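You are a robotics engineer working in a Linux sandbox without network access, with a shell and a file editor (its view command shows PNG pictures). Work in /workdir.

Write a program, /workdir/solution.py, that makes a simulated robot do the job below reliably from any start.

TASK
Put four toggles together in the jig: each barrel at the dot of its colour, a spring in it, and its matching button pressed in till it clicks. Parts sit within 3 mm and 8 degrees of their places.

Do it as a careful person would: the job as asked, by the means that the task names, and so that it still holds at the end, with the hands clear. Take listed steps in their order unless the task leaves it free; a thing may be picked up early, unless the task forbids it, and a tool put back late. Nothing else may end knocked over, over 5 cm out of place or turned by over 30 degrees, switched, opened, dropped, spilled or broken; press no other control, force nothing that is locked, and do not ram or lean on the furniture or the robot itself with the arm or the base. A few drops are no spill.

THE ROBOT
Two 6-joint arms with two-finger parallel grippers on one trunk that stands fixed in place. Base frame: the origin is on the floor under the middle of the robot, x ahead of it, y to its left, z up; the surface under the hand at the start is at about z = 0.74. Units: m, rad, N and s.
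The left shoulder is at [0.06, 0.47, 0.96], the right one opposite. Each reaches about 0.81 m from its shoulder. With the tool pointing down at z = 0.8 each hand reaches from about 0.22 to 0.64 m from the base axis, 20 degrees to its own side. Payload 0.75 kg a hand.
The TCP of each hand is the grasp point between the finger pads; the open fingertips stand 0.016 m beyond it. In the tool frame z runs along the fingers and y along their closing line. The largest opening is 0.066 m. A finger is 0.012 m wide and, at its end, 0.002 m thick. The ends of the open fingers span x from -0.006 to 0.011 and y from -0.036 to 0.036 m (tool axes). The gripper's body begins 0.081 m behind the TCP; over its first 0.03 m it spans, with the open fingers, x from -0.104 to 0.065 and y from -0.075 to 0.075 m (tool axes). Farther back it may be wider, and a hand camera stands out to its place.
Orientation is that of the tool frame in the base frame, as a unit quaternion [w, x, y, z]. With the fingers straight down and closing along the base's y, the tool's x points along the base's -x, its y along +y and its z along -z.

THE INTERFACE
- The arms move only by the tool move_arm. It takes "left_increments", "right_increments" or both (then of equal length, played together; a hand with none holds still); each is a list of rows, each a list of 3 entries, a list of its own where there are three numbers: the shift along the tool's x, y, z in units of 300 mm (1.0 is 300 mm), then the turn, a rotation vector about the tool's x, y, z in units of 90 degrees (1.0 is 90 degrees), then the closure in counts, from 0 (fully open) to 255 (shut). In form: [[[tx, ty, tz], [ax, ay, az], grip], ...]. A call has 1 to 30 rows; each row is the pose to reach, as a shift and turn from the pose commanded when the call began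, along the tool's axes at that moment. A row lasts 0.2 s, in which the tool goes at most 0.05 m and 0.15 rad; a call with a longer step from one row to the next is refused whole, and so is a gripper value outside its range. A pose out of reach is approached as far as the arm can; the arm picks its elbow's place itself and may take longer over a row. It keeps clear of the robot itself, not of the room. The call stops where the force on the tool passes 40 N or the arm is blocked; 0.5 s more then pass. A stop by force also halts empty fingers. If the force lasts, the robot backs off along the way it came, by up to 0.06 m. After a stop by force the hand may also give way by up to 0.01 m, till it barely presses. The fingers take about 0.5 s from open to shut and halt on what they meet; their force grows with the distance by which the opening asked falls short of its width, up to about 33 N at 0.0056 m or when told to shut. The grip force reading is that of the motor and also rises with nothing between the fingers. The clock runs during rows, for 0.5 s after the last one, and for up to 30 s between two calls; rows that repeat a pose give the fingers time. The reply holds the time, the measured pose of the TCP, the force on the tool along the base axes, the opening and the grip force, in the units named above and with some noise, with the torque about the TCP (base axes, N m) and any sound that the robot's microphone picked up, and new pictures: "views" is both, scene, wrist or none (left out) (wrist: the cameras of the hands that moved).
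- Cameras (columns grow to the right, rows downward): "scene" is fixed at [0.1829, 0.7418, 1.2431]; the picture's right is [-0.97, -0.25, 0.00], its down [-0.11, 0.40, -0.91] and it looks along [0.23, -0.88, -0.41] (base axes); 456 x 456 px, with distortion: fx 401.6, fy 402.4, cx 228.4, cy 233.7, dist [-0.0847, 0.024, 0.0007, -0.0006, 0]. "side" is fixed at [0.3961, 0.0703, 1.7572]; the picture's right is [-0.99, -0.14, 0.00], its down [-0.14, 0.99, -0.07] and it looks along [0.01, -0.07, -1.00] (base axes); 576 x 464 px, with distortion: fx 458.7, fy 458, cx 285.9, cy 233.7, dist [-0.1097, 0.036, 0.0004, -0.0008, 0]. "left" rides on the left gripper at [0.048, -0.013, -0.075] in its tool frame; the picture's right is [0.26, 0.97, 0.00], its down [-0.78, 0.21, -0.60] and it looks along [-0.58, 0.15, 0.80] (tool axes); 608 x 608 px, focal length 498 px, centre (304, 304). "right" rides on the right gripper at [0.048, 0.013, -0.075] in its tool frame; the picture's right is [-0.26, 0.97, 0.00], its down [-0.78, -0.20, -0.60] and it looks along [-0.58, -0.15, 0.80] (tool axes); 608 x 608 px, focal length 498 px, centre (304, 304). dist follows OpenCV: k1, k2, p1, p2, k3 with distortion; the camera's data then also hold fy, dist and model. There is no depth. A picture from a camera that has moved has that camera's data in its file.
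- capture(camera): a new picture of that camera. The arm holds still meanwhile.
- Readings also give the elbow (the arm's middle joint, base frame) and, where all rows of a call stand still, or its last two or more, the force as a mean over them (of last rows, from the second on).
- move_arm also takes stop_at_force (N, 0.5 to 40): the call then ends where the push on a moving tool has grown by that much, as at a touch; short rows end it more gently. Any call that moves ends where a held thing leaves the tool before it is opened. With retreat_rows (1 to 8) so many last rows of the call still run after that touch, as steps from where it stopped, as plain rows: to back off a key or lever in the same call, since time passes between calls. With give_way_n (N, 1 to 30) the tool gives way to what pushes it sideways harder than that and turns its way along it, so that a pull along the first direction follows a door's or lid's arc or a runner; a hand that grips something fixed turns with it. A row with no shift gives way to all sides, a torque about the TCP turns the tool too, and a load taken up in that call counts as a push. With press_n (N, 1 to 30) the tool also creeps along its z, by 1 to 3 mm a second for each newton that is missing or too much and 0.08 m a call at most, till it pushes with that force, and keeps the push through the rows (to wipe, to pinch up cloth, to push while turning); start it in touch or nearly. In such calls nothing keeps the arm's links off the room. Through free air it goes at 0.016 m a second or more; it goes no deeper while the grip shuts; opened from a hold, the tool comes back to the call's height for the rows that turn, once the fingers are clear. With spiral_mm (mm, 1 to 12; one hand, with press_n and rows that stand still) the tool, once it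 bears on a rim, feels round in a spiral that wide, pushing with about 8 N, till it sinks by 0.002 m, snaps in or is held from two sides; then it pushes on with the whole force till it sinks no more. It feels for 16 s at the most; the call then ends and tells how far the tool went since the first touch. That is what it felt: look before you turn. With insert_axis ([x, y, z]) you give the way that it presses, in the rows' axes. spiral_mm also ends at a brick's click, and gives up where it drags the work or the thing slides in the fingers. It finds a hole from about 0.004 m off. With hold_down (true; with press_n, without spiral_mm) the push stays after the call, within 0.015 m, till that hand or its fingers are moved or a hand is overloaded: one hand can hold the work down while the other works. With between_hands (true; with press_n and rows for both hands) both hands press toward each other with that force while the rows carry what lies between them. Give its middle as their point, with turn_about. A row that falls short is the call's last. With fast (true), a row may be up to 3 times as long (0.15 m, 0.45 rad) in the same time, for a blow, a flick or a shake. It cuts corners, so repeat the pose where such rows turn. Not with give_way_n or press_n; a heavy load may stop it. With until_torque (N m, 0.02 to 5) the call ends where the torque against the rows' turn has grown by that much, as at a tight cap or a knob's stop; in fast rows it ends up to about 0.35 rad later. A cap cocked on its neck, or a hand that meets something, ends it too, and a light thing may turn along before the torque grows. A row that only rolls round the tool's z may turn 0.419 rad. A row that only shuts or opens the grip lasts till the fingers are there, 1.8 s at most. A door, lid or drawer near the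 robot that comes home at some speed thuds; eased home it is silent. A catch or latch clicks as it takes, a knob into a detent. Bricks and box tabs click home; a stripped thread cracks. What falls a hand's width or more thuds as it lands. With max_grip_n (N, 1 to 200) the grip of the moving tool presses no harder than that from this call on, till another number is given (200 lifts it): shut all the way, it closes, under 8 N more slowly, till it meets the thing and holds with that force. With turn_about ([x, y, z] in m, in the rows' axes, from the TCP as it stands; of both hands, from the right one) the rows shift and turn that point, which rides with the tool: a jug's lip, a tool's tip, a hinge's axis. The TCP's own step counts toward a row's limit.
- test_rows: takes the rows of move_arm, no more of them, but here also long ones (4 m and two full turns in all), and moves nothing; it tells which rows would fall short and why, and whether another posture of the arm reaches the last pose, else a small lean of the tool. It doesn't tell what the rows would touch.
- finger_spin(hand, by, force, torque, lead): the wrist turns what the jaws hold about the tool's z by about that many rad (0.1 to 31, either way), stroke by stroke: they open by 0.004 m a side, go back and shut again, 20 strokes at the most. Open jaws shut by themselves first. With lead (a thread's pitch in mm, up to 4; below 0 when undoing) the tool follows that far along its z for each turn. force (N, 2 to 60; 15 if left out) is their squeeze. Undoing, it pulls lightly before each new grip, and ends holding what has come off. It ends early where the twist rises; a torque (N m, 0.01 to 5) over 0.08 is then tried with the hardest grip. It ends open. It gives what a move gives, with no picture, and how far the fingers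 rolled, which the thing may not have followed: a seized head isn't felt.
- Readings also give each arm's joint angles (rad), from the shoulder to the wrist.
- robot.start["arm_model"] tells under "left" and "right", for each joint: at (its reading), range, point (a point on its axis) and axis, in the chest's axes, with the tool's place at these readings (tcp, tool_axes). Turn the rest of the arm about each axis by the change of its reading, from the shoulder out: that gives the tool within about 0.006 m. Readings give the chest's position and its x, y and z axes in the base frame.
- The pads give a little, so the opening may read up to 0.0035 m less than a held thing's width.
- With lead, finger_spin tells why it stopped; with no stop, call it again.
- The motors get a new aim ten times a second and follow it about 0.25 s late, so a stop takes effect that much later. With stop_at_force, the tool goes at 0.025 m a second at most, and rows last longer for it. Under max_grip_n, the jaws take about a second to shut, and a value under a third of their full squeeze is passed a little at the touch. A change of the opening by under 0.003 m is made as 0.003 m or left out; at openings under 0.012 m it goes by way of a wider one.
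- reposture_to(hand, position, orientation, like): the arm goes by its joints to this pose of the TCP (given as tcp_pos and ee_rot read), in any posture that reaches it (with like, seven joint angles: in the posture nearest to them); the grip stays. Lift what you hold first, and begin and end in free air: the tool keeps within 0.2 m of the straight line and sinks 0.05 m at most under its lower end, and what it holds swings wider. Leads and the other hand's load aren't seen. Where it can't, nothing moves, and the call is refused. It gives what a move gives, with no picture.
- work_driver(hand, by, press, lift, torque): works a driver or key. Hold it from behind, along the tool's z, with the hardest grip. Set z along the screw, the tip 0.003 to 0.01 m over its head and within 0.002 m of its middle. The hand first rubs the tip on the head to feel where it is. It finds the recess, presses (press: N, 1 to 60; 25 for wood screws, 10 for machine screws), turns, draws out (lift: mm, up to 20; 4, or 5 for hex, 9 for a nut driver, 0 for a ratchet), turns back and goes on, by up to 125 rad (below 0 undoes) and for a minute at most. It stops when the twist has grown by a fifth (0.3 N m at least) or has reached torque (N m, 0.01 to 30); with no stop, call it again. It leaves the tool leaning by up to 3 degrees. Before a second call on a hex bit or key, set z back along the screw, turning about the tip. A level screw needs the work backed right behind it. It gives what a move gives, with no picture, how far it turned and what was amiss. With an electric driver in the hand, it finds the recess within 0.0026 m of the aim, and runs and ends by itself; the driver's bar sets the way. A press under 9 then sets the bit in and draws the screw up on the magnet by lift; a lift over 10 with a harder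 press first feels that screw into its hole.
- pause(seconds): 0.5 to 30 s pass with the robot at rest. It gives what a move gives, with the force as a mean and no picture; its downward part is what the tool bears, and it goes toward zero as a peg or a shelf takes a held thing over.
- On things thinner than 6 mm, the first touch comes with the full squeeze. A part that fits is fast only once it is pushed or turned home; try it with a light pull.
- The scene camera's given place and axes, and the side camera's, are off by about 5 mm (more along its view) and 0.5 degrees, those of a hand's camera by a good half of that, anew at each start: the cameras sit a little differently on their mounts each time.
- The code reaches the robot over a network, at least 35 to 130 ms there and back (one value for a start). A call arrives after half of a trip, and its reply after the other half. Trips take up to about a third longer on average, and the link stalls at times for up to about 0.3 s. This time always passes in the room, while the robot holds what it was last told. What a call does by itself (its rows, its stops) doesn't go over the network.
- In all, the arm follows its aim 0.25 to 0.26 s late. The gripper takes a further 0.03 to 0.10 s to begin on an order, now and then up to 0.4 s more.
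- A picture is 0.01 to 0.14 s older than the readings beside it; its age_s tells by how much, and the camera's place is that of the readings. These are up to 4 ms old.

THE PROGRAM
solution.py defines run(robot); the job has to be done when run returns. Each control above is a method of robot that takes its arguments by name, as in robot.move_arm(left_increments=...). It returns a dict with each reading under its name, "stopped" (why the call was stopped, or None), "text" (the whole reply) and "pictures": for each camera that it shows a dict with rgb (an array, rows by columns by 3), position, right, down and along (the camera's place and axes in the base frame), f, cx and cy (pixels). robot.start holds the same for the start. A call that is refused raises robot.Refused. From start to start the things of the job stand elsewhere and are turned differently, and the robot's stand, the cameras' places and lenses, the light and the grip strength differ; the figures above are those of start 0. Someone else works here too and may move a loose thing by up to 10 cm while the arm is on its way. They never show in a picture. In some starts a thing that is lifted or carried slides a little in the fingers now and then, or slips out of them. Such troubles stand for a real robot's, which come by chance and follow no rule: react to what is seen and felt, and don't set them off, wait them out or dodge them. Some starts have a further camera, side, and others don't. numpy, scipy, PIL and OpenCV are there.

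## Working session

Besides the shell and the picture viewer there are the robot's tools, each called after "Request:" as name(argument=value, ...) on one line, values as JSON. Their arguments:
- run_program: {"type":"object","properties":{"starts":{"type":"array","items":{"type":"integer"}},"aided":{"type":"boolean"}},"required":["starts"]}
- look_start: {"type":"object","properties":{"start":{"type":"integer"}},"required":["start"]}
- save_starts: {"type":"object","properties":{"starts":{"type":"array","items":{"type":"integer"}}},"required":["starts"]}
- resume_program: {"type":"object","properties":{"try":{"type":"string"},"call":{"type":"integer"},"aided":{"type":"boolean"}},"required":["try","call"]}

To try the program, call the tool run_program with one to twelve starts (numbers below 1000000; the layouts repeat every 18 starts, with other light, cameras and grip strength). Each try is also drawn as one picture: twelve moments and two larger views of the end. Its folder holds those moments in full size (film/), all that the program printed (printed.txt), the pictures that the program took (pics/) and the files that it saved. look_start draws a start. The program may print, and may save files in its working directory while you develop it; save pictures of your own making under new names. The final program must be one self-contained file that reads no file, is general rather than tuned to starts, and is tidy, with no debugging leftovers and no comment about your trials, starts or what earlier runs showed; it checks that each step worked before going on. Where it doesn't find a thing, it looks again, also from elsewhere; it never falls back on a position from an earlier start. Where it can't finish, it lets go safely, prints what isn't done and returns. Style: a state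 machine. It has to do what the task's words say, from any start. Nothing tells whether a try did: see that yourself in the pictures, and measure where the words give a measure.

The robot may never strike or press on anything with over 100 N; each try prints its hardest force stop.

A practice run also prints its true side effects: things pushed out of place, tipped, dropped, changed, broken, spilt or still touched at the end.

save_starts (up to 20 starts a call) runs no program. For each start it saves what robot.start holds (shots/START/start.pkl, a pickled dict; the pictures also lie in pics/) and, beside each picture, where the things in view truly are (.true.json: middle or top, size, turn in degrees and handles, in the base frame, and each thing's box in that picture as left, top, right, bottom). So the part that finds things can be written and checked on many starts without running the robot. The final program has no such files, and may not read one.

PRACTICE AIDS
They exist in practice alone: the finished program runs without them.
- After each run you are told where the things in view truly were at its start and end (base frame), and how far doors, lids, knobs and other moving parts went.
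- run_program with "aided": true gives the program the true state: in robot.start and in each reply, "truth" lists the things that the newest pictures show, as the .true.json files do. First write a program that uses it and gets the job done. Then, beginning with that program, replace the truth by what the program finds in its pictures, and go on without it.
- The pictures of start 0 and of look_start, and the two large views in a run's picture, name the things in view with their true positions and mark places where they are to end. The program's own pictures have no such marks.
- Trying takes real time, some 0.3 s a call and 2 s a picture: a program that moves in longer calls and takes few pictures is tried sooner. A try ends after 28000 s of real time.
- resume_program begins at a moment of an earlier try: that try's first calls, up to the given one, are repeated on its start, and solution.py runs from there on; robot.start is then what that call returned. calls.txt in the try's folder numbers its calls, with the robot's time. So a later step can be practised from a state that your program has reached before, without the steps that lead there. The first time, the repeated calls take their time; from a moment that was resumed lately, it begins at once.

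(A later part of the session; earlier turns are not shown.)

Request:
run_program(starts=[1006,1007,1008,1009,1010,1011])

```text
start 1006: the program ran to its end; ended at 1041 s after 500 calls; force stops 0; side effects: none; picture: runs/033_start1006/film.png
truly, at the start (base frame, m): red toggle barrel middle [0.283, 0.127, 0.757], turned 9.0 degrees; toggle spring middle [0.323, 0.066, 0.753], turned -96.0 degrees; yellow toggle barrel middle [0.227, 0.161, 0.757], turned -27.0 degrees; toggle spring middle [0.319, 0.031, 0.753], turned -96.0 degrees; green toggle barrel middle [0.332, 0.171, 0.757], turned -69.0 degrees; toggle spring middle [0.315, -0.005, 0.753], turned -96.0 degrees; blue toggle barrel middle [0.337, 0.124, 0.757], turned -71.0 degrees; toggle spring middle [0.311, -0.041, 0.753], turned -96.0 degrees; red toggle button middle [0.238, -0.2, 0.759], turned -76.0 degrees; yellow toggle button middle [0.273, -0.142, 0.759], turned -76.0 degrees; green toggle button middle [0.226, -0.154, 0.759], turned -76.0 degrees; blue toggle button middle [0.285, -0.189, 0.759], turned -76.0 degrees; button holder middle [0.255, -0.171, 0.745], turned -76.0 degrees; spring holder middle [0.317, 0.013, 0.744], turned -96.0 degrees; white cord reel middle [0.368, 0.37, 0.761], turned -90.0 degrees; orange cord reel middle [0.429, 0.37, 0.761], turned -90.0 degrees
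truly, at the end (base frame, m): red toggle barrel middle [0.438, 0.068, 0.765], turned 90.0 degrees; toggle spring middle [0.438, 0.068, 0.759], turned -134.0 degrees; yellow toggle barrel middle [0.437, 0.015, 0.765], turned 90.0 degrees; toggle spring middle [0.437, 0.015, 0.759], turned -139.0 degrees; green toggle barrel middle [0.437, -0.037, 0.765], turned 90.0 degrees; toggle spring middle [0.438, -0.087, 0.759], turned -63.0 degrees; blue toggle barrel middle [0.438, -0.088, 0.765], turned -90.0 degrees; toggle spring middle [0.437, -0.036, 0.759], turned -49.0 degrees; red toggle button middle [0.438, 0.068, 0.782], turned 90.0 degrees; yellow toggle button middle [0.437, 0.015, 0.782], turned -90.0 degrees; green toggle button middle [0.437, -0.037, 0.782], turned 91.0 degrees; blue toggle button middle [0.438, -0.088, 0.782], turned -90.0 degrees; sample case middle [0.33, -0.51, 0.75], turned -90.0 degrees; white cord reel middle [0.368, 0.37, 0.761], turned -90.0 degrees; orange cord reel middle [0.429, 0.37, 0.761], turned -90.0 degrees; reel holder middle [0.46, 0.45, 0.762], turned 0.0 degrees
All four toggles are put together.

start 1007: the program ran to its end; ended at 764 s after 420 calls; force stops 0; side effects: none; picture: runs/033_start1007/film.png
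truly, at the start (base frame, m): red toggle barrel middle [0.519, 0.089, 0.757], turned -2.0 degrees; toggle spring middle [0.315, -0.092, 0.753], turned -102.0 degrees; yellow toggle barrel middle [0.308, 0.079, 0.757], turned -81.0 degrees; toggle spring middle [0.308, -0.127, 0.753], turned -102.0 degrees; green toggle barrel middle [0.384, -0.007, 0.757], turned -111.0 degrees; toggle spring middle [0.3, -0.162, 0.753], turned -102.0 degrees; blue toggle barrel middle [0.339, 0.015, 0.757], turned -129.0 degrees; toggle spring middle [0.293, -0.197, 0.753], turned -102.0 degrees; red toggle button middle [0.395, -0.3, 0.759], turned -109.0 degrees; yellow toggle button middle [0.456, -0.271, 0.759], turned -109.0 degrees; green toggle button middle [0.411, -0.255, 0.759], turned -109.0 degrees; blue toggle button middle [0.44, -0.316, 0.759], turned -109.0 degrees; button holder middle [0.425, -0.286, 0.745], turned -109.0 degrees; oval cord lock middle [0.45, -0.382, 0.746], turned -160.0 degrees; strap buckle middle [0.31, -0.382, 0.746], turned -82.0 degrees; spring holder middle [0.304, -0.144, 0.744], turned -102.0 degrees
truly, at the end (base frame, m): red toggle barrel middle [0.488, -0.032, 0.765], turned -89.0 degrees; yellow toggle barrel middle [0.488, -0.084, 0.765], turned -90.0 degrees; green toggle barrel middle [0.489, -0.136, 0.765], turned -90.0 degrees; blue toggle barrel middle [0.488, -0.188, 0.765], turned 90.0 degrees; red toggle button middle [0.488, -0.032, 0.782], turned -87.0 degrees; yellow toggle button middle [0.488, -0.084, 0.782], turned -91.0 degrees; green toggle button middle [0.489, -0.136, 0.782], turned -90.0 degrees; blue toggle button middle [0.488, -0.188, 0.782], turned -90.0 degrees; half-round ring middle [0.38, -0.438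, 0.745], turned -105.0 degrees; strap buckle middle [0.31, -0.382, 0.746], turned -82.0 degrees; sample case middle [0.38, -0.61, 0.75], turned -90.0 degrees; folded green shorts middle [0.497, 0.513, 0.763], turned -89.0 degrees; folded green shorts middle [0.483, 0.503, 0.747], turned -91.0 degrees; oval cord lock middle [0.45, -0.382, 0.746], turned -160.0 degrees; strap slider middle [0.52, -0.438, 0.745], turned -10.0 degrees; white cord reel middle [0.418, 0.27, 0.761], turned -90.0 degrees
All four toggles are put together.

start 1008: the program ran to its end; ended at 832 s after 431 calls; force stops 0; side effects: none; picture: runs/033_start1008/film.png
truly, at the start (base frame, m): red toggle barrel middle [0.504, 0.196, 0.757], turned -98.0 degrees; toggle spring middle [0.394, 0.058, 0.753], turned -102.0 degrees; yellow toggle barrel middle [0.399, 0.172, 0.757], turned -70.0 degrees; toggle spring middle [0.387, 0.023, 0.753], turned -102.0 degrees; green toggle barrel middle [0.318, 0.016, 0.757], turned -69.0 degrees; toggle spring middle [0.379, -0.012, 0.753], turned -102.0 degrees; blue toggle barrel middle [0.308, -0.032, 0.757], turned 36.0 degrees; toggle spring middle [0.371, -0.047, 0.753], turned -102.0 degrees; red toggle button middle [0.394, -0.189, 0.759], turned -116.0 degrees; yellow toggle button middle [0.458, -0.167, 0.759], turned -116.0 degrees; green toggle button middle [0.415, -0.146, 0.759], turned -116.0 degrees; blue toggle button middle [0.437, -0.21, 0.759], turned -116.0 degrees; spring holder middle [0.383, 0.005, 0.744], turned -102.0 degrees; white cord reel middle [0.468, 0.37, 0.761], turned -90.0 degrees; button holder middle [0.426, -0.178, 0.745], turned -116.0 degrees; orange cord reel middle [0.529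, 0.37, 0.761], turned -90.0 degrees
truly, at the end (base frame, m): red toggle barrel middle [0.538, 0.068, 0.765], turned -90.0 degrees; yellow toggle barrel middle [0.538, 0.016, 0.765], turned -90.0 degrees; green toggle barrel middle [0.538, -0.037, 0.765], turned -90.0 degrees; blue toggle barrel middle [0.538, -0.088, 0.765], turned -90.0 degrees; toggle spring middle [0.538, -0.037, 0.759], turned -44.0 degrees; red toggle button middle [0.538, 0.068, 0.782], turned 91.0 degrees; yellow toggle button middle [0.538, 0.016, 0.782], turned 90.0 degrees; green toggle button middle [0.538, -0.037, 0.782], turned -90.0 degrees; blue toggle button middle [0.538, -0.088, 0.782], turned -90.0 degrees; sample case middle [0.43, -0.51, 0.75], turned -90.0 degrees; white cord reel middle [0.468, 0.37, 0.761], turned -90.0 degrees; half-round ring middle [0.43, -0.338, 0.745], turned -105.0 degrees; strap buckle middle [0.36, -0.282, 0.746], turned -82.0 degrees; orange cord reel middle [0.529, 0.37, 0.761], turned -90.0 degrees; folded green shorts middle [0.547, 0.613, 0.763], turned -89.0 degrees; reel holder middle [0.56, 0.45, 0.762], turned 0.0 degrees
All four toggles are put together.

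start 1009: the program ran to its end; ended at 801 s after 407 calls; force stops 0; side effects: none; picture: runs/033_start1009/film.png
truly, at the start (base frame, m): red toggle barrel middle [0.594, 0.228, 0.757], turned 60.0 degrees; toggle spring middle [0.405, 0.106, 0.753], turned -89.0 degrees; yellow toggle barrel middle [0.413, 0.233, 0.757], turned 178.0 degrees; toggle spring middle [0.406, 0.07, 0.753], turned -89.0 degrees; green toggle barrel middle [0.315, 0.09, 0.757], turned -86.0 degrees; toggle spring middle [0.407, 0.034, 0.753], turned -89.0 degrees; blue toggle barrel middle [0.333, 0.034, 0.757], turned 96.0 degrees; toggle spring middle [0.408, -0.002, 0.753], turned -89.0 degrees; red toggle button middle [0.337, -0.129, 0.759], turned -122.0 degrees; yellow toggle button middle [0.403, -0.114, 0.759], turned -122.0 degrees; green toggle button middle [0.362, -0.088, 0.759], turned -122.0 degrees; blue toggle button middle [0.377, -0.154, 0.759], turned -122.0 degrees; spring holder middle [0.407, 0.052, 0.744], turned -89.0 degrees; white cord reel middle [0.468, 0.42, 0.761], turned -90.0 degrees; button holder middle [0.37, -0.121, 0.745], turned -122.0 degrees; orange cord reel middle [0.529, 0.42, 0.761], turned -90.0 degrees
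truly, at the end (base frame, m): red toggle barrel middle [0.538, 0.118, 0.765], turned 90.0 degrees; yellow toggle barrel middle [0.538, 0.065, 0.765], turned -90.0 degrees; green toggle barrel middle [0.539, 0.013, 0.765], turned -90.0 degrees; toggle spring middle [0.538, -0.037, 0.759], turned -89.0 degrees; blue toggle barrel middle [0.538, -0.038, 0.765], turned 90.0 degrees; red toggle button middle [0.538, 0.118, 0.782], turned -91.0 degrees; yellow toggle button middle [0.538, 0.065, 0.782], turned -92.0 degrees; green toggle button middle [0.539, 0.013, 0.782], turned -90.0 degrees; blue toggle button middle [0.538, -0.038, 0.782], turned -90.0 degrees; sample case middle [0.43, -0.46, 0.75], turned -90.0 degrees; white cord reel middle [0.468, 0.42, 0.761], turned -90.0 degrees; orange cord reel middle [0.529, 0.42, 0.761], turned -90.0 degrees; half-round ring middle [0.43, -0.288, 0.745], turned -105.0 degrees; reel holder middle [0.56, 0.5, 0.762], turned 0.0 degrees; folded green shorts middle [0.547, 0.663, 0.763], turned -89.0 degrees; strap buckle middle [0.36, -0.232, 0.746], turned -82.0 degrees
All four toggles are put together.

start 1010: the program ran to its end; ended at 978 s after 515 calls; force stops 0; side effects: none; picture: runs/033_start1010/film.png
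truly, at the start (base frame, m): red toggle barrel middle [0.533, 0.176, 0.757], turned 60.0 degrees; toggle spring middle [0.447, 0.043, 0.753], turned -93.0 degrees; yellow toggle barrel middle [0.361, 0.139, 0.757], turned 48.0 degrees; toggle spring middle [0.445, 0.008, 0.753], turned -93.0 degrees; green toggle barrel middle [0.42, 0.182, 0.757], turned -58.0 degrees; toggle spring middle [0.442, -0.028, 0.753], turned -93.0 degrees; blue toggle barrel middle [0.326, 0.054, 0.757], turned 133.0 degrees; toggle spring middle [0.44, -0.064, 0.753], turned -93.0 degrees; red toggle button middle [0.419, -0.217, 0.759], turned -63.0 degrees; yellow toggle button middle [0.44, -0.152, 0.759], turned -63.0 degrees; green toggle button middle [0.397, -0.174, 0.759], turned -63.0 degrees; blue toggle button middle [0.462, -0.195, 0.759], turned -63.0 degrees; button holder middle [0.429, -0.184, 0.745], turned -63.0 degrees; spring holder middle [0.443, -0.01, 0.744], turned -93.0 degrees; strap buckle middle [0.36, -0.282, 0.746], turned -82.0 degrees; oval cord lock middle [0.5, -0.282, 0.746], turned -160.0 degrees
truly, at the end (base frame, m): red toggle barrel middle [0.538, 0.068, 0.765], turned 91.0 degrees; toggle spring middle [0.538, 0.015, 0.759], turned -71.0 degrees; yellow toggle barrel middle [0.538, 0.015, 0.765], turned 90.0 degrees; toggle spring middle [0.539, -0.036, 0.759], turned -78.0 degrees; green toggle barrel middle [0.538, -0.035, 0.765], turned 91.0 degrees; toggle spring middle [0.537, -0.087, 0.759], turned -45.0 degrees; blue toggle barrel middle [0.538, -0.087, 0.765], turned 90.0 degrees; red toggle button middle [0.538, 0.068, 0.782], turned 91.0 degrees; yellow toggle button middle [0.538, 0.015, 0.782], turned 89.0 degrees; green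 toggle button middle [0.538, -0.035, 0.782], turned -89.0 degrees; blue toggle button middle [0.538, -0.087, 0.782], turned -90.0 degrees; sample case middle [0.43, -0.51, 0.75], turned -90.0 degrees; white cord reel middle [0.468, 0.37, 0.761], turned -90.0 degrees; half-round ring middle [0.43, -0.338, 0.745], turned -105.0 degrees; strap buckle middle [0.36, -0.282, 0.746], turned -82.0 degrees; orange cord reel middle [0.529, 0.37, 0.761], turned -90.0 degrees
All four toggles are put together.

start 1011: the program ran to its end; ended at 1100 s after 517 calls; force stops 0; side effects: none; picture: runs/033_start1011/film.png
truly, at the start (base frame, m): red toggle barrel middle [0.515, 0.113, 0.757], turned 89.0 degrees; toggle spring middle [0.244, 0.091, 0.753], turned -87.0 degrees; yellow toggle barrel middle [0.319, 0.242, 0.757], turned 79.0 degrees; toggle spring middle [0.246, 0.055, 0.753], turned -87.0 degrees; green toggle barrel middle [0.376, 0.217, 0.757], turned -100.0 degrees; toggle spring middle [0.247, 0.019, 0.753], turned -87.0 degrees; blue toggle barrel middle [0.254, 0.183, 0.757], turned -179.0 degrees; toggle spring middle [0.249, -0.017, 0.753], turned -87.0 degrees; red toggle button middle [0.302, -0.141, 0.759], turned -82.0 degrees; yellow toggle button middle [0.343, -0.087, 0.759], turned -82.0 degrees; green toggle button middle [0.295, -0.093, 0.759], turned -82.0 degrees; blue toggle button middle [0.349, -0.134, 0.759], turned -82.0 degrees; button holder middle [0.322, -0.114, 0.745], turned -82.0 degrees; oval cord lock middle [0.4, -0.232, 0.746], turned -160.0 degrees; white cord reel middle [0.368, 0.42, 0.761], turned -90.0 degrees; strap buckle middle [0.26, -0.232, 0.746], turned -82.0 degrees
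truly, at the end (base frame, m): red toggle barrel middle [0.438, 0.117, 0.765], turned 89.0 degrees; yellow toggle barrel middle [0.438, 0.067, 0.765], turned 91.0 degrees; green toggle barrel middle [0.437, 0.013, 0.765], turned -90.0 degrees; toggle spring middle [0.437, 0.014, 0.759], turned -45.0 degrees; blue toggle barrel middle [0.438, -0.038, 0.765], turned -90.0 degrees; red toggle button middle [0.438, 0.117, 0.782], turned -92.0 degrees; yellow toggle button middle [0.438, 0.067, 0.782], turned -88.0 degrees; green toggle button middle [0.437, 0.013, 0.782], turned -89.0 degrees; blue toggle button middle [0.438, -0.038, 0.782], turned -89.0 degrees; sample case middle [0.33, -0.46, 0.75], turned -90.0 degrees; white cord reel middle [0.368, 0.42, 0.761], turned -90.0 degrees; orange cord reel middle [0.429, 0.42, 0.761], turned -90.0 degrees; reel holder middle [0.46, 0.5, 0.762], turned 0.0 degrees; sample case lid middle [0.502, -0.46, 0.764], turned -90.0 degrees; red cord reel middle [0.491, 0.42, 0.761], turned -90.0 degrees; folded green shorts middle [0.446, 0.663, 0.763], turned -89.0 degrees
All four toggles are put together.
```

```bash
cd /workdir; ls runs/033_start1007 runs/033_start1007/film | tr '\n' ' '; ls runs/033_start1007/pics | wc -l; ls runs/033_start1007/pics | tail -4
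```

```text
runs/033_start1007: calls.txt film film.png pics printed.txt solution.py  runs/033_start1007/film: 00_0s.png 01_23s.png 02_63s.png 03_101s.png 04_138s.png 05_192s.png 06_244s.png 07_340s.png 08_420s.png 09_521s.png 10_714s.png 11_764s.png 204
466_right.json
466_right.png
468_right.json
468_right.png
```

Request:
run_program(starts=[1012,1013,1014,1015,1016,1017])

```text
start 1012: the program ran to its end; ended at 920 s after 467 calls; force stops 0; side effects: none; picture: runs/034_start1012/film.png
truly, at the start (base frame, m): red toggle barrel middle [0.387, 0.146, 0.757], turned -52.0 degrees; toggle spring middle [0.349, 0.053, 0.753], turned -57.0 degrees; yellow toggle barrel middle [0.382, 0.203, 0.757], turned -62.0 degrees; toggle spring middle [0.368, 0.023, 0.753], turned -57.0 degrees; green toggle barrel middle [0.465, 0.119, 0.757], turned -119.0 degrees; toggle spring middle [0.388, -0.007, 0.753], turned -57.0 degrees; blue toggle barrel middle [0.302, 0.173, 0.757], turned -114.0 degrees; toggle spring middle [0.407, -0.037, 0.753], turned -57.0 degrees; red toggle button middle [0.409, -0.195, 0.759], turned -99.0 degrees; yellow toggle button middle [0.464, -0.155, 0.759], turned -99.0 degrees; green toggle button middle [0.416, -0.148, 0.759], turned -99.0 degrees; blue toggle button middle [0.457, -0.203, 0.759], turned -99.0 degrees; button holder middle [0.436, -0.175, 0.745], turned -99.0 degrees; spring holder middle [0.378, 0.008, 0.744], turned -57.0 degrees; strap buckle middle [0.36, -0.282, 0.746], turned -82.0 degrees; oval cord lock middle [0.5, -0.282, 0.746], turned -160.0 degrees
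truly, at the end (base frame, m): red toggle barrel middle [0.538, 0.067, 0.765], turned -90.0 degrees; yellow toggle barrel middle [0.538, 0.015, 0.765], turned 89.0 degrees; toggle spring middle [0.538, -0.037, 0.759], turned -18.0 degrees; green toggle barrel middle [0.538, -0.036, 0.765], turned 90.0 degrees; blue toggle barrel middle [0.538, -0.088, 0.765], turned -90.0 degrees; red toggle button middle [0.538, 0.067, 0.782], turned 89.0 degrees; yellow toggle button middle [0.538, 0.015, 0.782], turned 88.0 degrees; green toggle button middle [0.538, -0.036, 0.782], turned -89.0 degrees; blue toggle button middle [0.538, -0.088, 0.782], turned -90.0 degrees; sample case middle [0.43, -0.51, 0.75], turned -90.0 degrees; white cord reel middle [0.468, 0.37, 0.761], turned -90.0 degrees; half-round ring middle [0.43, -0.338, 0.745], turned -105.0 degrees; strap buckle middle [0.36, -0.282, 0.746], turned -82.0 degrees; orange cord reel middle [0.529, 0.37, 0.761], turned -90.0 degrees; folded green shorts middle [0.547, 0.613, 0.763], turned -89.0 degrees; reel holder middle [0.56, 0.45, 0.762], turned 0.0 degrees
All four toggles are put together.

start 1013: the program ran to its end; ended at 998 s after 512 calls; force stops 0; side effects: none; picture: runs/034_start1013/film.png
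truly, at the start (base frame, m): red toggle barrel middle [0.547, 0.113, 0.757], turned -146.0 degrees; toggle spring middle [0.412, -0.022, 0.753], turned -106.0 degrees; yellow toggle barrel middle [0.382, 0.13, 0.757], turned -88.0 degrees; toggle spring middle [0.402, -0.057, 0.753], turned -106.0 degrees; green toggle barrel middle [0.504, 0.098, 0.757], turned -80.0 degrees; toggle spring middle [0.393, -0.091, 0.753], turned -106.0 degrees; blue toggle barrel middle [0.437, 0.106, 0.757], turned 63.0 degrees; toggle spring middle [0.383, -0.126, 0.753], turned -106.0 degrees; red toggle button middle [0.345, -0.262, 0.759], turned -69.0 degrees; yellow toggle button middle [0.373, -0.2, 0.759], turned -69.0 degrees; green toggle button middle [0.328, -0.217, 0.759], turned -69.0 degrees; blue toggle button middle [0.39, -0.245, 0.759], turned -69.0 degrees; button holder middle [0.359, -0.231, 0.745], turned -69.0 degrees; spring holder middle [0.398, -0.074, 0.744], turned -106.0 degrees; strap buckle middle [0.36, -0.332, 0.746], turned -82.0 degrees; oval cord lock middle [0.5, -0.332, 0.746], turned -160.0 degrees
truly, at the end (base frame, m): red toggle barrel middle [0.538, 0.017, 0.765], turned -91.0 degrees; toggle spring middle [0.537, 0.017, 0.759], turned -136.0 degrees; yellow toggle barrel middle [0.538, -0.034, 0.765], turned -89.0 degrees; toggle spring middle [0.539, -0.137, 0.759], turned -72.0 degrees; green toggle barrel middle [0.538, -0.086, 0.765], turned 90.0 degrees; toggle spring middle [0.538, -0.034, 0.759], turned -44.0 degrees; blue toggle barrel middle [0.538, -0.138, 0.765], turned 90.0 degrees; red toggle button middle [0.538, 0.017, 0.782], turned 88.0 degrees; yellow toggle button middle [0.538, -0.034, 0.782], turned 92.0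 degrees; green toggle button middle [0.538, -0.085, 0.782], turned 90.0 degrees; blue toggle button middle [0.538, -0.138, 0.782], turned -91.0 degrees; sample case middle [0.43, -0.56, 0.75], turned -90.0 degrees; half-round ring middle [0.43, -0.388, 0.745], turned -105.0 degrees; strap buckle middle [0.36, -0.332, 0.746], turned -82.0 degrees; white cord reel middle [0.468, 0.32, 0.761], turned -90.0 degrees; folded green shorts middle [0.547, 0.563, 0.763], turned -89.0 degrees
All four toggles are put together.

start 1014: the program ran to its end; ended at 982 s after 475 calls; force stops 0; side effects: none; picture: runs/034_start1014/film.png
truly, at the start (base frame, m): red toggle barrel middle [0.452, 0.139, 0.757], turned 115.0 degrees; toggle spring middle [0.325, -0.007, 0.753], turned -91.0 degrees; yellow toggle barrel middle [0.288, 0.114, 0.757], turned 8.0 degrees; toggle spring middle [0.324, -0.043, 0.753], turned -91.0 degrees; green toggle barrel middle [0.451, 0.082, 0.757], turned -89.0 degrees; toggle spring middle [0.323, -0.079, 0.753], turned -91.0 degrees; blue toggle barrel middle [0.381, 0.048, 0.757], turned -44.0 degrees; toggle spring middle [0.323, -0.115, 0.753], turned -91.0 degrees; red toggle button middle [0.392, -0.241, 0.759], turned -115.0 degrees; yellow toggle button middle [0.456, -0.218, 0.759], turned -115.0 degrees; green toggle button middle [0.412, -0.198, 0.759], turned -115.0 degrees; blue toggle button middle [0.436, -0.261, 0.759], turned -115.0 degrees; spring holder middle [0.324, -0.061, 0.744], turned -91.0 degrees; button holder middle [0.424, -0.23, 0.745], turned -115.0 degrees; strap buckle middle [0.31, -0.332, 0.746], turned -82.0 degrees; white cord reel middle [0.418, 0.32, 0.761], turned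 -90.0 degrees
truly, at the end (base frame, m): red toggle barrel middle [0.488, 0.018, 0.765], turned 91.0 degrees; toggle spring middle [0.489, -0.086, 0.759], turned -61.0 degrees; yellow toggle barrel middle [0.487, -0.034, 0.765], turned -90.0 degrees; toggle spring middle [0.487, -0.139, 0.759], turned -66.0 degrees; green toggle barrel middle [0.488, -0.086, 0.765], turned 90.0 degrees; toggle spring middle [0.487, 0.017, 0.759], turned -137.0 degrees; blue toggle barrel middle [0.487, -0.139, 0.765], turned -90.0 degrees; toggle spring middle [0.487, -0.034, 0.759], turned -109.0 degrees; red toggle button middle [0.488, 0.018, 0.782], turned -89.0 degrees; yellow toggle button middle [0.487, -0.034, 0.782], turned -90.0 degrees; green toggle button middle [0.488, -0.086, 0.782], turned -90.0 degrees; blue toggle button middle [0.487, -0.139, 0.782], turned -90.0 degrees; sample case middle [0.38, -0.56, 0.75], turned -90.0 degrees; half-round ring middle [0.38, -0.388, 0.745], turned -105.0 degrees; strap buckle middle [0.31, -0.332, 0.746], turned -82.0 degrees; folded green shorts middle [0.497, 0.563, 0.763], turned -89.0 degrees
All four toggles are put together.

start 1015: the program ran to its end; ended at 848 s after 439 calls; force stops 0; side effects: none; picture: runs/034_start1015/film.png
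truly, at the start (base frame, m): red toggle barrel middle [0.384, -0.049, 0.757], turned 94.0 degrees; toggle spring middle [0.4, -0.112, 0.753], turned -96.0 degrees; yellow toggle barrel middle [0.416, 0.031, 0.757], turned -56.0 degrees; toggle spring middle [0.397, -0.148, 0.753], turned -96.0 degrees; green toggle barrel middle [0.462, 0.009, 0.757], turned -100.0 degrees; toggle spring middle [0.393, -0.184, 0.753], turned -96.0 degrees; blue toggle barrel middle [0.319, -0.093, 0.757], turned 58.0 degrees; toggle spring middle [0.389, -0.219, 0.753], turned -96.0 degrees; red toggle button middle [0.369, -0.337, 0.759], turned -89.0 degrees; yellow toggle button middle [0.415, -0.288, 0.759], turned -89.0 degrees; green toggle button middle [0.367, -0.289, 0.759], turned -89.0 degrees; blue toggle button middle [0.417, -0.336, 0.759], turned -89.0 degrees; spring holder middle [0.395, -0.166, 0.744], turned -96.0 degrees; strap buckle middle [0.36, -0.432, 0.746], turned -82.0 degrees; orange cord reel middle [0.529, 0.22, 0.761], turned -90.0 degrees; half-round ring middle [0.43, -0.488, 0.745], turned -105.0 degrees
truly, at the end (base frame, m): red toggle barrel middle [0.539, -0.082, 0.765], turned 90.0 degrees; toggle spring middle [0.539, -0.238, 0.759], turned -49.0 degrees; yellow toggle barrel middle [0.539, -0.133, 0.765], turned -89.0 degrees; toggle spring middle [0.538, -0.185, 0.759], turned -59.0 degrees; green toggle barrel middle [0.538, -0.186, 0.765], turned -89.0 degrees; toggle spring middle [0.539, -0.133, 0.759], turned -107.0 degrees; blue toggle barrel middle [0.538, -0.238, 0.765], turned 90.0 degrees; toggle spring middle [0.538, -0.082, 0.759], turned -78.0 degrees; red toggle button middle [0.539, -0.082, 0.782], turned 90.0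 degrees; yellow toggle button middle [0.539, -0.133, 0.782], turned -90.0 degrees; green toggle button middle [0.538, -0.186, 0.782], turned -90.0 degrees; blue toggle button middle [0.538, -0.238, 0.782], turned -90.0 degrees; strap buckle middle [0.36, -0.432, 0.746], turned -82.0 degrees; half-round ring middle [0.43, -0.488, 0.745], turned -105.0 degrees; oval cord lock middle [0.5, -0.432, 0.746], turned -160.0 degrees; sample case middle [0.43, -0.66, 0.75], turned -90.0 degrees
All four toggles are put together.

start 1016: the program ran to its end; ended at 851 s after 464 calls; force stops 0; side effects: none; picture: runs/034_start1016/film.png
truly, at the start (base frame, m): red toggle barrel middle [0.482, 0.031, 0.757], turned 3.0 degrees; toggle spring middle [0.432, -0.027, 0.753], turned -80.0 degrees; yellow toggle barrel middle [0.426, 0.067, 0.757], turned -7.0 degrees; toggle spring middle [0.438, -0.062, 0.753], turned -80.0 degrees; green toggle barrel middle [0.369, -0.076, 0.757], turned -117.0 degrees; toggle spring middle [0.444, -0.098, 0.753], turned -80.0 degrees; blue toggle barrel middle [0.332, 0.038, 0.757], turned -63.0 degrees; toggle spring middle [0.45, -0.133, 0.753], turned -80.0 degrees; red toggle button middle [0.402, -0.287, 0.759], turned -118.0 degrees; yellow toggle button middle [0.467, -0.267, 0.759], turned -118.0 degrees; green toggle button middle [0.424, -0.244, 0.759], turned -118.0 degrees; blue toggle button middle [0.444, -0.309, 0.759], turned -118.0 degrees; button holder middle [0.434, -0.277, 0.745], turned -118.0 degrees; spring holder middle [0.441, -0.08, 0.744], turned -80.0 degrees; white cord reel middle [0.468, 0.27, 0.761], turned -90.0 degrees; strap buckle middle [0.36, -0.382, 0.746], turned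 -82.0 degrees
truly, at the end (base frame, m): red toggle barrel middle [0.539, -0.032, 0.765], turned -90.0 degrees; yellow toggle barrel middle [0.538, -0.084, 0.765], turned -90.0 degrees; green toggle barrel middle [0.539, -0.136, 0.765], turned -90.0 degrees; blue toggle barrel middle [0.538, -0.187, 0.765], turned -90.0 degrees; toggle spring middle [0.538, -0.084, 0.759], turned 17.0 degrees; red toggle button middle [0.539, -0.032, 0.782], turned -90.0 degrees; yellow toggle button middle [0.538, -0.084, 0.782], turned -91.0 degrees; green toggle button middle [0.539, -0.136, 0.782], turned -90.0 degrees; blue toggle button middle [0.538, -0.187, 0.782], turned -89.0 degrees; strap buckle middle [0.36, -0.382, 0.746], turned -82.0 degrees; half-round ring middle [0.43, -0.438, 0.745], turned -105.0 degrees; sample case middle [0.43, -0.61, 0.75], turned -90.0 degrees; folded green shorts middle [0.547, 0.513, 0.763], turned -89.0 degrees; folded green shorts middle [0.533, 0.503, 0.747], turned -91.0 degrees; oval cord lock middle [0.5, -0.382, 0.746], turned -160.0 degrees; button holder middle [0.434, -0.277, 0.745], turned -118.0 degrees
All four toggles are put together.

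start 1017: the program ran to its end; ended at 820 s after 446 calls; force stops 0; side effects: none; picture: runs/034_start1017/film.png
truly, at the start (base frame, m): red toggle barrel middle [0.472, 0.015, 0.757], turned -126.0 degrees; toggle spring middle [0.376, -0.109, 0.753], turned -96.0 degrees; yellow toggle barrel middle [0.358, 0.049, 0.757], turned 44.0 degrees; toggle spring middle [0.373, -0.145, 0.753], turned -96.0 degrees; green toggle barrel middle [0.467, -0.082, 0.757], turned -80.0 degrees; blue toggle barrel middle [0.401, -0.014, 0.757], turned 139.0 degrees; red toggle button middle [0.369, -0.342, 0.759], turned -108.0 degrees; yellow toggle button middle [0.43, -0.312, 0.759], turned -108.0 degrees; green toggle button middle [0.384, -0.297, 0.759], turned -108.0 degrees; blue toggle button middle [0.415, -0.357, 0.759], turned -108.0 degrees; button holder middle [0.399, -0.327, 0.745], turned -108.0 degrees; strap buckle middle [0.36, -0.432, 0.746], turned -82.0 degrees; spring holder middle [0.371, -0.163, 0.744], turned -96.0 degrees; oval cord lock middle [0.5, -0.432, 0.746], turned -160.0 degrees; half-round ring middle [0.43, -0.488, 0.745], turned -105.0 degrees; white cord reel middle [0.468, 0.22, 0.761], turned -90.0 degrees
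truly, at the end (base frame, m): red toggle barrel middle [0.537, -0.083, 0.765], turned -90.0 degrees; toggle spring middle [0.538, -0.238, 0.759], turned -47.0 degrees; yellow toggle barrel middle [0.539, -0.134, 0.765], turned -90.0 degrees; toggle spring middle [0.538, -0.186, 0.759], turned -74.0 degrees; green toggle barrel middle [0.539, -0.186, 0.765], turned -90.0 degrees; toggle spring middle [0.538, -0.134, 0.759], turned -112.0 degrees; blue toggle barrel middle [0.538, -0.238, 0.765], turned 91.0 degrees; toggle spring middle [0.537, -0.083, 0.759], turned -114.0 degrees; red toggle button middle [0.537, -0.083, 0.782], turned 91.0 degrees; yellow toggle button middle [0.539, -0.134, 0.782], turned -89.0 degrees; green toggle button middle [0.539, -0.186, 0.782], turned -90.0 degrees; blue toggle button middle [0.538, -0.238, 0.782], turned -90.0 degrees; strap buckle middle [0.36, -0.432, 0.746], turned -82.0 degrees; half-round ring middle [0.43, -0.488, 0.745], turned -105.0 degrees; oval cord lock middle [0.5, -0.432, 0.746], turned -160.0 degrees; sample case middle [0.43, -0.66, 0.75], turned -90.0 degrees
All four toggles are put together.
```

```bash
cd /workdir && cmp solution.py final1.py && echo same && ls runs | tail -14 && for d in runs/033_* runs/034_*; do echo "== $d"; cat $d/printed.txt | tail -3; wc -l < $d/calls.txt; done; ls runs/034_start1013 runs/034_start1013/film
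```

```text
same
032_start2035
032_start2048
033_start1006
033_start1007
033_start1008
033_start1009
033_start1010
033_start1011
034_start1012
034_start1013
034_start1014
034_start1015
034_start1016
034_start1017
== runs/033_start1006
All four toggles are put together.
500
== runs/033_start1007
All four toggles are put together.
420
== runs/033_start1008
All four toggles are put together.
431
== runs/033_start1009
All four toggles are put together.
407
== runs/033_start1010
All four toggles are put together.
515
== runs/033_start1011
All four toggles are put together.
517
== runs/034_start1012
All four toggles are put together.
467
== runs/034_start1013
All four toggles are put together.
512
== runs/034_start1014
All four toggles are put together.
475
== runs/034_start1015
All four toggles are put together.
439
== runs/034_start1016
All four toggles are put together.
464
== runs/034_start1017
All four toggles are put together.
446
runs/034_start1013:
calls.txt
film
film.png
pics
printed.txt
solution.py

runs/034_start1013/film:
00_0s.png
01_36s.png
02_81s.png
03_112s.png
04_174s.png
05_244s.png
06_336s.png
07_465s.png
08_638s.png
09_750s.png
10_877s.png
11_998s.png
```

View /workdir/runs/034_start1013/film.png

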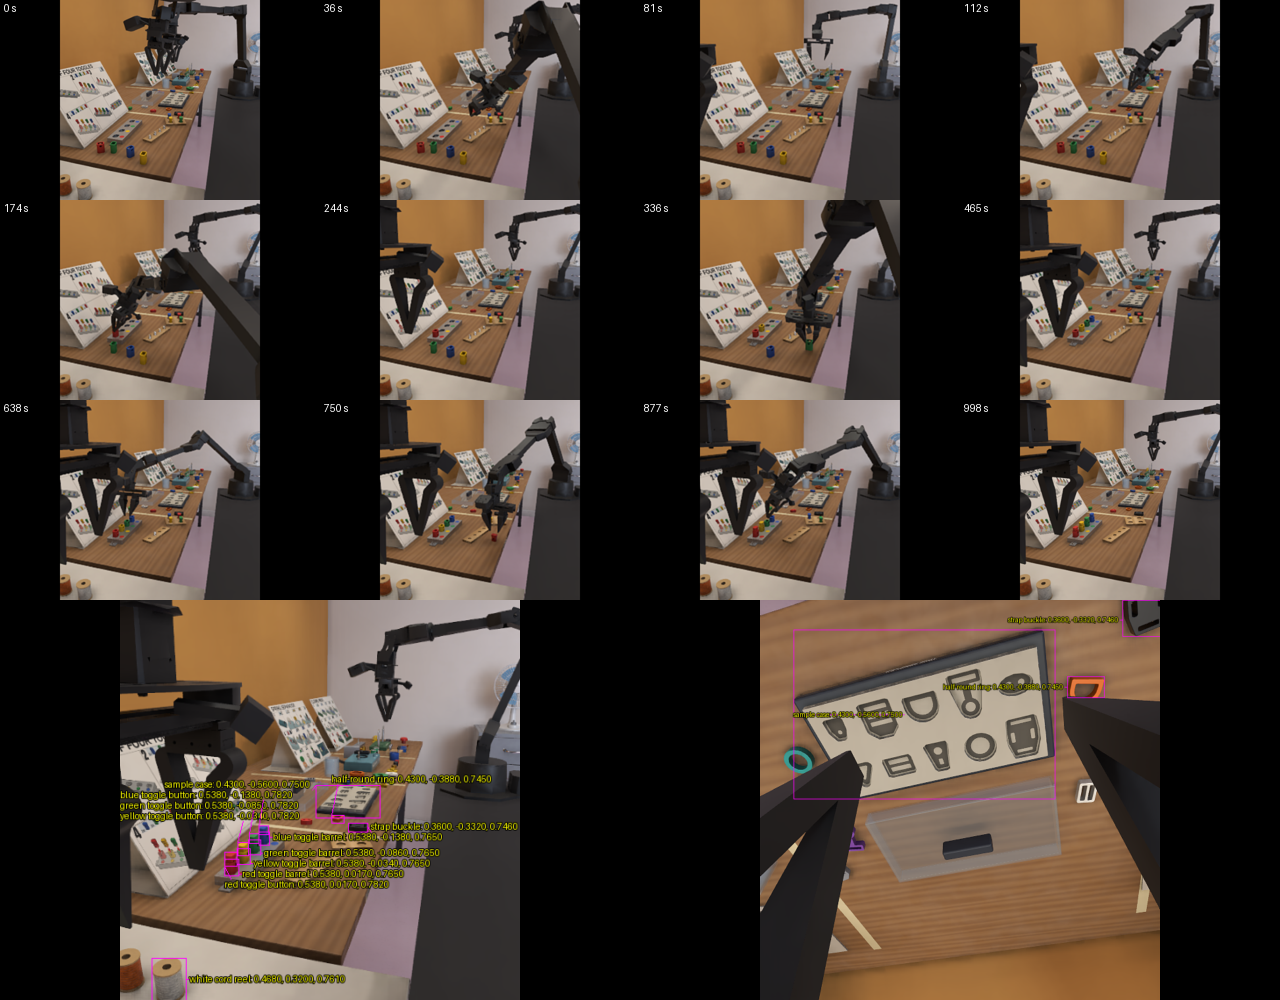

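```bash
cd /workdir && for d in runs/033_* runs/034_*; do echo "== $d: $(ls $d/pics | grep -c png) pics; last: $(ls $d/pics | grep png | tail -4 | tr '\n' ' ')"; done; head -20 runs/034_start1013/calls.txt | cut -c1-220; grep -il "thud" runs/033_*/calls.txt runs/034_*/calls.txt
```

```text
== runs/033_start1006: 124 pics; last: 545_right.png 547_right.png 549_right.png 552_right.png 
== runs/033_start1007: 102 pics; last: 461_right.png 464_right.png 466_right.png 468_right.png 
== runs/033_start1008: 104 pics; last: 475_right.png 477_right.png 479_right.png 481_right.png 
== runs/033_start1009: 96 pics; last: 448_right.png 450_right.png 452_right.png 454_right.png 
== runs/033_start1010: 117 pics; last: 562_right.png 564_right.png 566_right.png 568_right.png 
== runs/033_start1011: 140 pics; last: 562_right.png 564_right.png 566_right.png 568_right.png 
== runs/034_start1012: 107 pics; last: 513_right.png 515_right.png 517_right.png 519_right.png 
== runs/034_start1013: 116 pics; last: 559_right.png 561_right.png 563_right.png 565_right.png 
== runs/034_start1014: 117 pics; last: 519_right.png 521_right.png 523_right.png 525_right.png 
== runs/034_start1015: 116 pics; last: 478_right.png 480_right.png 482_right.png 484_right.png 
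== runs/034_start1016: 108 pics; last: 510_right.png 512_right.png 514_right.png 516_right.png 
== runs/034_start1017: 107 pics; last: 488_right.png 490_right.png 492_right.png 494_right.png 
1 0.8 s reposture_to
2 5.2 s move_arm
3 5.3 s test_rows
4 6.0 s reposture_to
5 11.3 s move_arm
6 11.3 s test_rows
7 13.7 s move_arm
8 13.8 s test_rows
9 16.2 s move_arm
10 16.5 s test_rows
11 20.3 s move_arm
12 20.5 s test_rows
13 23.9 s move_arm
14 24.1 s test_rows
15 27.3 s move_arm
16 27.4 s test_rows
17 30.9 s move_arm
18 31.0 s test_rows
19 36.4 s move_arm
20 36.6 s test_rows
```

```bash
cd /workdir && ls runs/034_start1013/pics | grep png | tr '\n' ' '; echo; cat runs/034_start1013/pics/565_right.json | head -c 900; echo; grep -n "spring" solution.py | head -70
```

```text
000_left.png 000_right.png 000_scene.png 000_side.png 006_left.png 009_left.png 011_left.png 014_left.png 016_left.png 019_left.png 021_left.png 024_left.png 027_left.png 029_left.png 032_left.png 034_left.png 037_left.png 039_left.png 042_left.png 044_left.png 047_left.png 052_right.png 055_right.png 057_right.png 060_right.png 062_right.png 065_right.png 067_right.png 070_right.png 072_right.png 075_right.png 081_left.png 088_left.png 092_left.png 102_left.png 107_left.png 115_left.png 119_left.png 128_left.png 131_left.png 139_left.png 149_left.png 156_right.png 162_right.png 166_right.png 170_right.png 180_right.png 186_left.png 191_left.png 195_left.png 199_left.png 212_right.png 217_right.png 220_right.png 225_right.png 234_right.png 243_right.png 246_right.png 250_right.png 254_right.png 261_right.png 270_right.png 276_left.png 279_left.png 283_left.png 289_left.png 296_left.png 305_left.png 307_left.png 312_right.png 317_right.png 321_right.png 329_right.png 334_right.png 342_right.png 344_right.png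 347_right.png 350_right.png 355_right.png 363_right.png 372_right.png 374_right.png 377_right.png 382_right.png 386_right.png 395_right.png 402_right.png 410_right.png 413_right.png 416_right.png 421_right.png 425_right.png 437_left.png 440_left.png 445_left.png 453_left.png 462_left.png 468_right.png 473_right.png 478_right.png 486_right.png 496_right.png 501_right.png 504_right.png 509_right.png 516_right.png 527_right.png 530_right.png 534_right.png 538_right.png 546_right.png 557_right.png 559_right.png 561_right.png 563_right.png 565_right.png 
{"position": [0.4389, -0.1059, 0.9048], "right": [0.4202, 0.9039, 0.0797], "down": [0.4554, -0.286, 0.8432], "along": [0.785, -0.318, -0.5317], "f": 498.0, "cx": 304.0, "cy": 304.0, "age_s": 0.041}
1:"""Puts four toggles together in the jig: barrels first, then springs, then buttons.
748:SPRING = Shape("spring", [(5.35, 5.35, 2, -8.5, 8.5)])
788:        """The pixels of a view that are of its material; the gaps between a spring's coils count too."""
825:    """Points along a spring's wire, each followed by its direction. The end turns lie closer than the others."""
838:    """For each pose of a spring and each phase of its coil, how much wire the pictures show along it."""
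850:    """Of a spring's poses, the one whose coil lies best on the wire in the pictures; and that coil."""
873:        lit = 1 if part.upright else 0.75  # a lying spring's underside is in the shade
1023:        end_on = abs(away @ held[:3, 2]) > 0.88  # a spring's swing doesn't show then
1050:    """Points of a seated spring that can be seen from eye through its barrel's openings (barrel's frame)."""
1072:SPRING_DROP = 23.5 * MM  # a spring is let go this far over its seat, with its lower half in the barrel
1336:GENTLE_GRIP, FULL_GRIP = 6, 200  # N; a spring is held gently till it is out of its holder
1768:    def spring_in_barrel(self):
1769:        """Whether a spring is seen deep in the barrel."""
1791:        if self.is_home(found) and (shape is not SPRING or self.spring_in_barrel()):
```

```bash
cd /workdir && sed -n 1745,1859p solution.py
```

```text
        """The barrel, or with BUTTON the whole toggle, as it is best seen in its place.

        A barrel's covered rim counts against it. A button that was not heard to click may still stand high.
        """
        scene, seat, colour = self.scene, self.scene.seat(shape, slot), self.scene.order[slot]
        guesses = [Part(BARREL, colour, seat, POCKET_HIDES)] if shape is BARREL else [
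            Part(toggle, colour, seat) for toggle in TOGGLES[:1 if slot in self.clicked else None]]
        own, fits = [part for (_, other), part in scene.seated.items() if other == slot], [guesses[0]]
        for view in self.look_around(place_of(seat), 55 * MM, np.array([45, 0, 70]) * self.arm.outward):
            free = scene.free_in(view, guesses[-1], own)
            found = max((locate(view, free, [guess], 4 * MM) for guess in guesses),
                        key=lambda fit: fit.score - 0.02 * norm(fit.place - place_of(seat)) / MM)
            if norm(found.place - place_of(seat)) > 4 * MM or shape is BARREL and rim_share(view, free, found) < 0.9:
                found.score = min(found.score, GOOD)
            if self.is_home(found):
                return found
            fits.append(found)
        return best_first(fits)[0]

    @staticmethod
    def is_home(found):
        return found.shape is BARREL and found.score > GOOD + 0.05 or found.shape is TOGGLES[0] and found.score > GOOD

    def spring_in_barrel(self):
        """Whether a spring is seen deep in the barrel."""
        arm, barrel = self.arm, self.scene.seated[BARREL, self.task[1]]

        def inside(camera):
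            return into_barrel(place_of(inverse(barrel.pose) @ camera))

        for yaws in ((0, 15, -15, 30, 45), (90, 75, 60, 105)):
            view = self.look_at(barrel.place + [0, 0, 12 * MM], 35 * MM, -arm.outward * np.array(yaws),
                                (0, -10, 10, 20, 30, 40), lambda camera: min(len(inside(camera)), 30) / 6)
            if view and steel_share(view, self.measure_barrel(view).pose, inside(view.camera)) > 0.06:
                return True
        return False

    def verify(self):
        """Looks whether the part is where it belongs; if not, what has become of it and its barrel."""
        scene, (shape, slot) = self.scene, self.task
        part = Part(shape, scene.material(shape, slot), scene.seat(shape, slot))
        if shape is BUTTON and self.arm.heard_click:
            self.clicked.add(slot)
        found = self.look_at_slot(BUTTON if shape is BUTTON else BARREL, slot)
        if shape is BUTTON and found.score > GOOD and slot not in self.clicked and self.pushes[slot] < 2:
            return State.PUSH_HOME
        if self.is_home(found) and (shape is not SPRING or self.spring_in_barrel()):
            scene.seated[self.task] = {BARREL: found, SPRING: part,
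                                       BUTTON: replace(part, pose=found.pose, sunk=ENTRY_DEPTH[BUTTON])}[shape]
            return State.CHOOSE
        barrel = self.look_at_slot(BARREL, slot) if shape is BUTTON else found
        if barrel.score < 0.45:
            scene.seated = {task: part for task, part in scene.seated.items() if task[1] != slot}
        elif shape is not BARREL and not self.is_home(barrel):
            self.part = replace(part, pose=move(z=BARREL.half[2] + 3 * MM) @ barrel.pose, sure=False)
            if not alike_near(self.part, self.rejected, 12 * MM):
                scene.loose.append(self.part)
                return State.EXAMINE
        return State.SURVEY

    def push_home(self):
        """Presses with the shut fingertips on a button that sits in its barrel, but was not heard to click."""
        seat = self.scene.seat(*self.task)
        self.pushes[self.task[1]] += 1
        step = cheapest(step for *_, step in self.scene.steps(self.arms, BUTTON, [seat], [seat], self.in_the_way()))[0]
        self.use(step.arm)
        hand = step.goal @ step.grasp.hand
        tips = finger_corners(0, [0]).reshape(-1, 3)
        tip = tips[apply(hand, tips)[:, 2].argmin()] * [1, 0, 1]
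        hand = move(*(apply(seat, [0, 0, BUTTON.half[2]]) - apply(hand, tip))) @ hand
        self.travel(move(z=30 * MM) @ hand, opening=0)
        self.arm.settle(move(z=8 * MM) @ hand, 1 * MM, 4, tip)
        self.press_till_click(hand)
        self.arm.rise(25 * MM)
        return State.VERIFY

    def recover(self):
        """After a step that ended early: gets clear, and goes on with the part if it is still held."""
        arm, scene = self.arm, self.scene
        arm.stay(2)
        if self.holding():
            self.check_hold(arm.rise(25 * MM, look=True))
            return State.CARRY if self.step.final else State.SET_DOWN
        if self.held is not None:
            self.part.pose, self.held = arm.hand @ self.held, None
        arm.rise(30 * MM)
        if not (scene and scene.views):
            return State.CALIBRATE
        return self.look_again() if self.task else State.FIND_ALL

    def inspect(self):
        """Looks once more at each finished toggle."""
        for slot in range(4):
            if (BUTTON, slot) in self.scene.seated and not self.is_home(self.look_at_slot(BUTTON, slot)):
                del self.scene.seated[BUTTON, slot]
                self.clicked.discard(slot)
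        return State.CHOOSE if self.open_tasks() else State.FINISH

    def finish(self):
        """Puts down what is still held, takes the hands clear and tells how it went."""
        for action in (self.set_down, self.let_go):
                if self.held is not None:
                    action()
            self.use(None)
        seated, order = (self.scene.seated, self.scene.order) if self.scene else ({}, COLOURS)
        missing = [f"the {order[slot]} toggle's {shape.name}" for shape, slot in TASKS if (shape, slot) not in seated]
        print("Not done: " + ", ".join(missing) + "." if missing else "All four toggles are put together.")
        return State.DONE


def run(robot):
    Job(robot).run()
```

```bash
cd /workdir && mkdir -p /tmp/chk && cat > /tmp/chk/sheet.py <<'E'
import sys,glob,os
from PIL import Image,ImageDraw
d=sys.argv[1]; lo,hi=int(sys.argv[2]),int(sys.argv[3])
fs=[f for f in sorted(glob.glob(d+'/pics/*.png')) if lo<=int(os.path.basename(f)[:3])<=hi]
n=len(fs); c=6; r=(n+c-1)//c; s=300
im=Image.new('RGB',(c*s,r*s))
for i,f in enumerate(fs):
    p=Image.open(f).convert('RGB').resize((s,s)); ImageDraw.Draw(p).text((4,4),os.path.basename(f),fill='yellow'); im.paste(p,((i%c)*s,(i//c)*s))
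im.save(sys.argv[4])
E
python3 /tmp/chk/sheet.py runs/034_start1013 310 470 /tmp/chk/s1013.png
```

```text
(no output)
```

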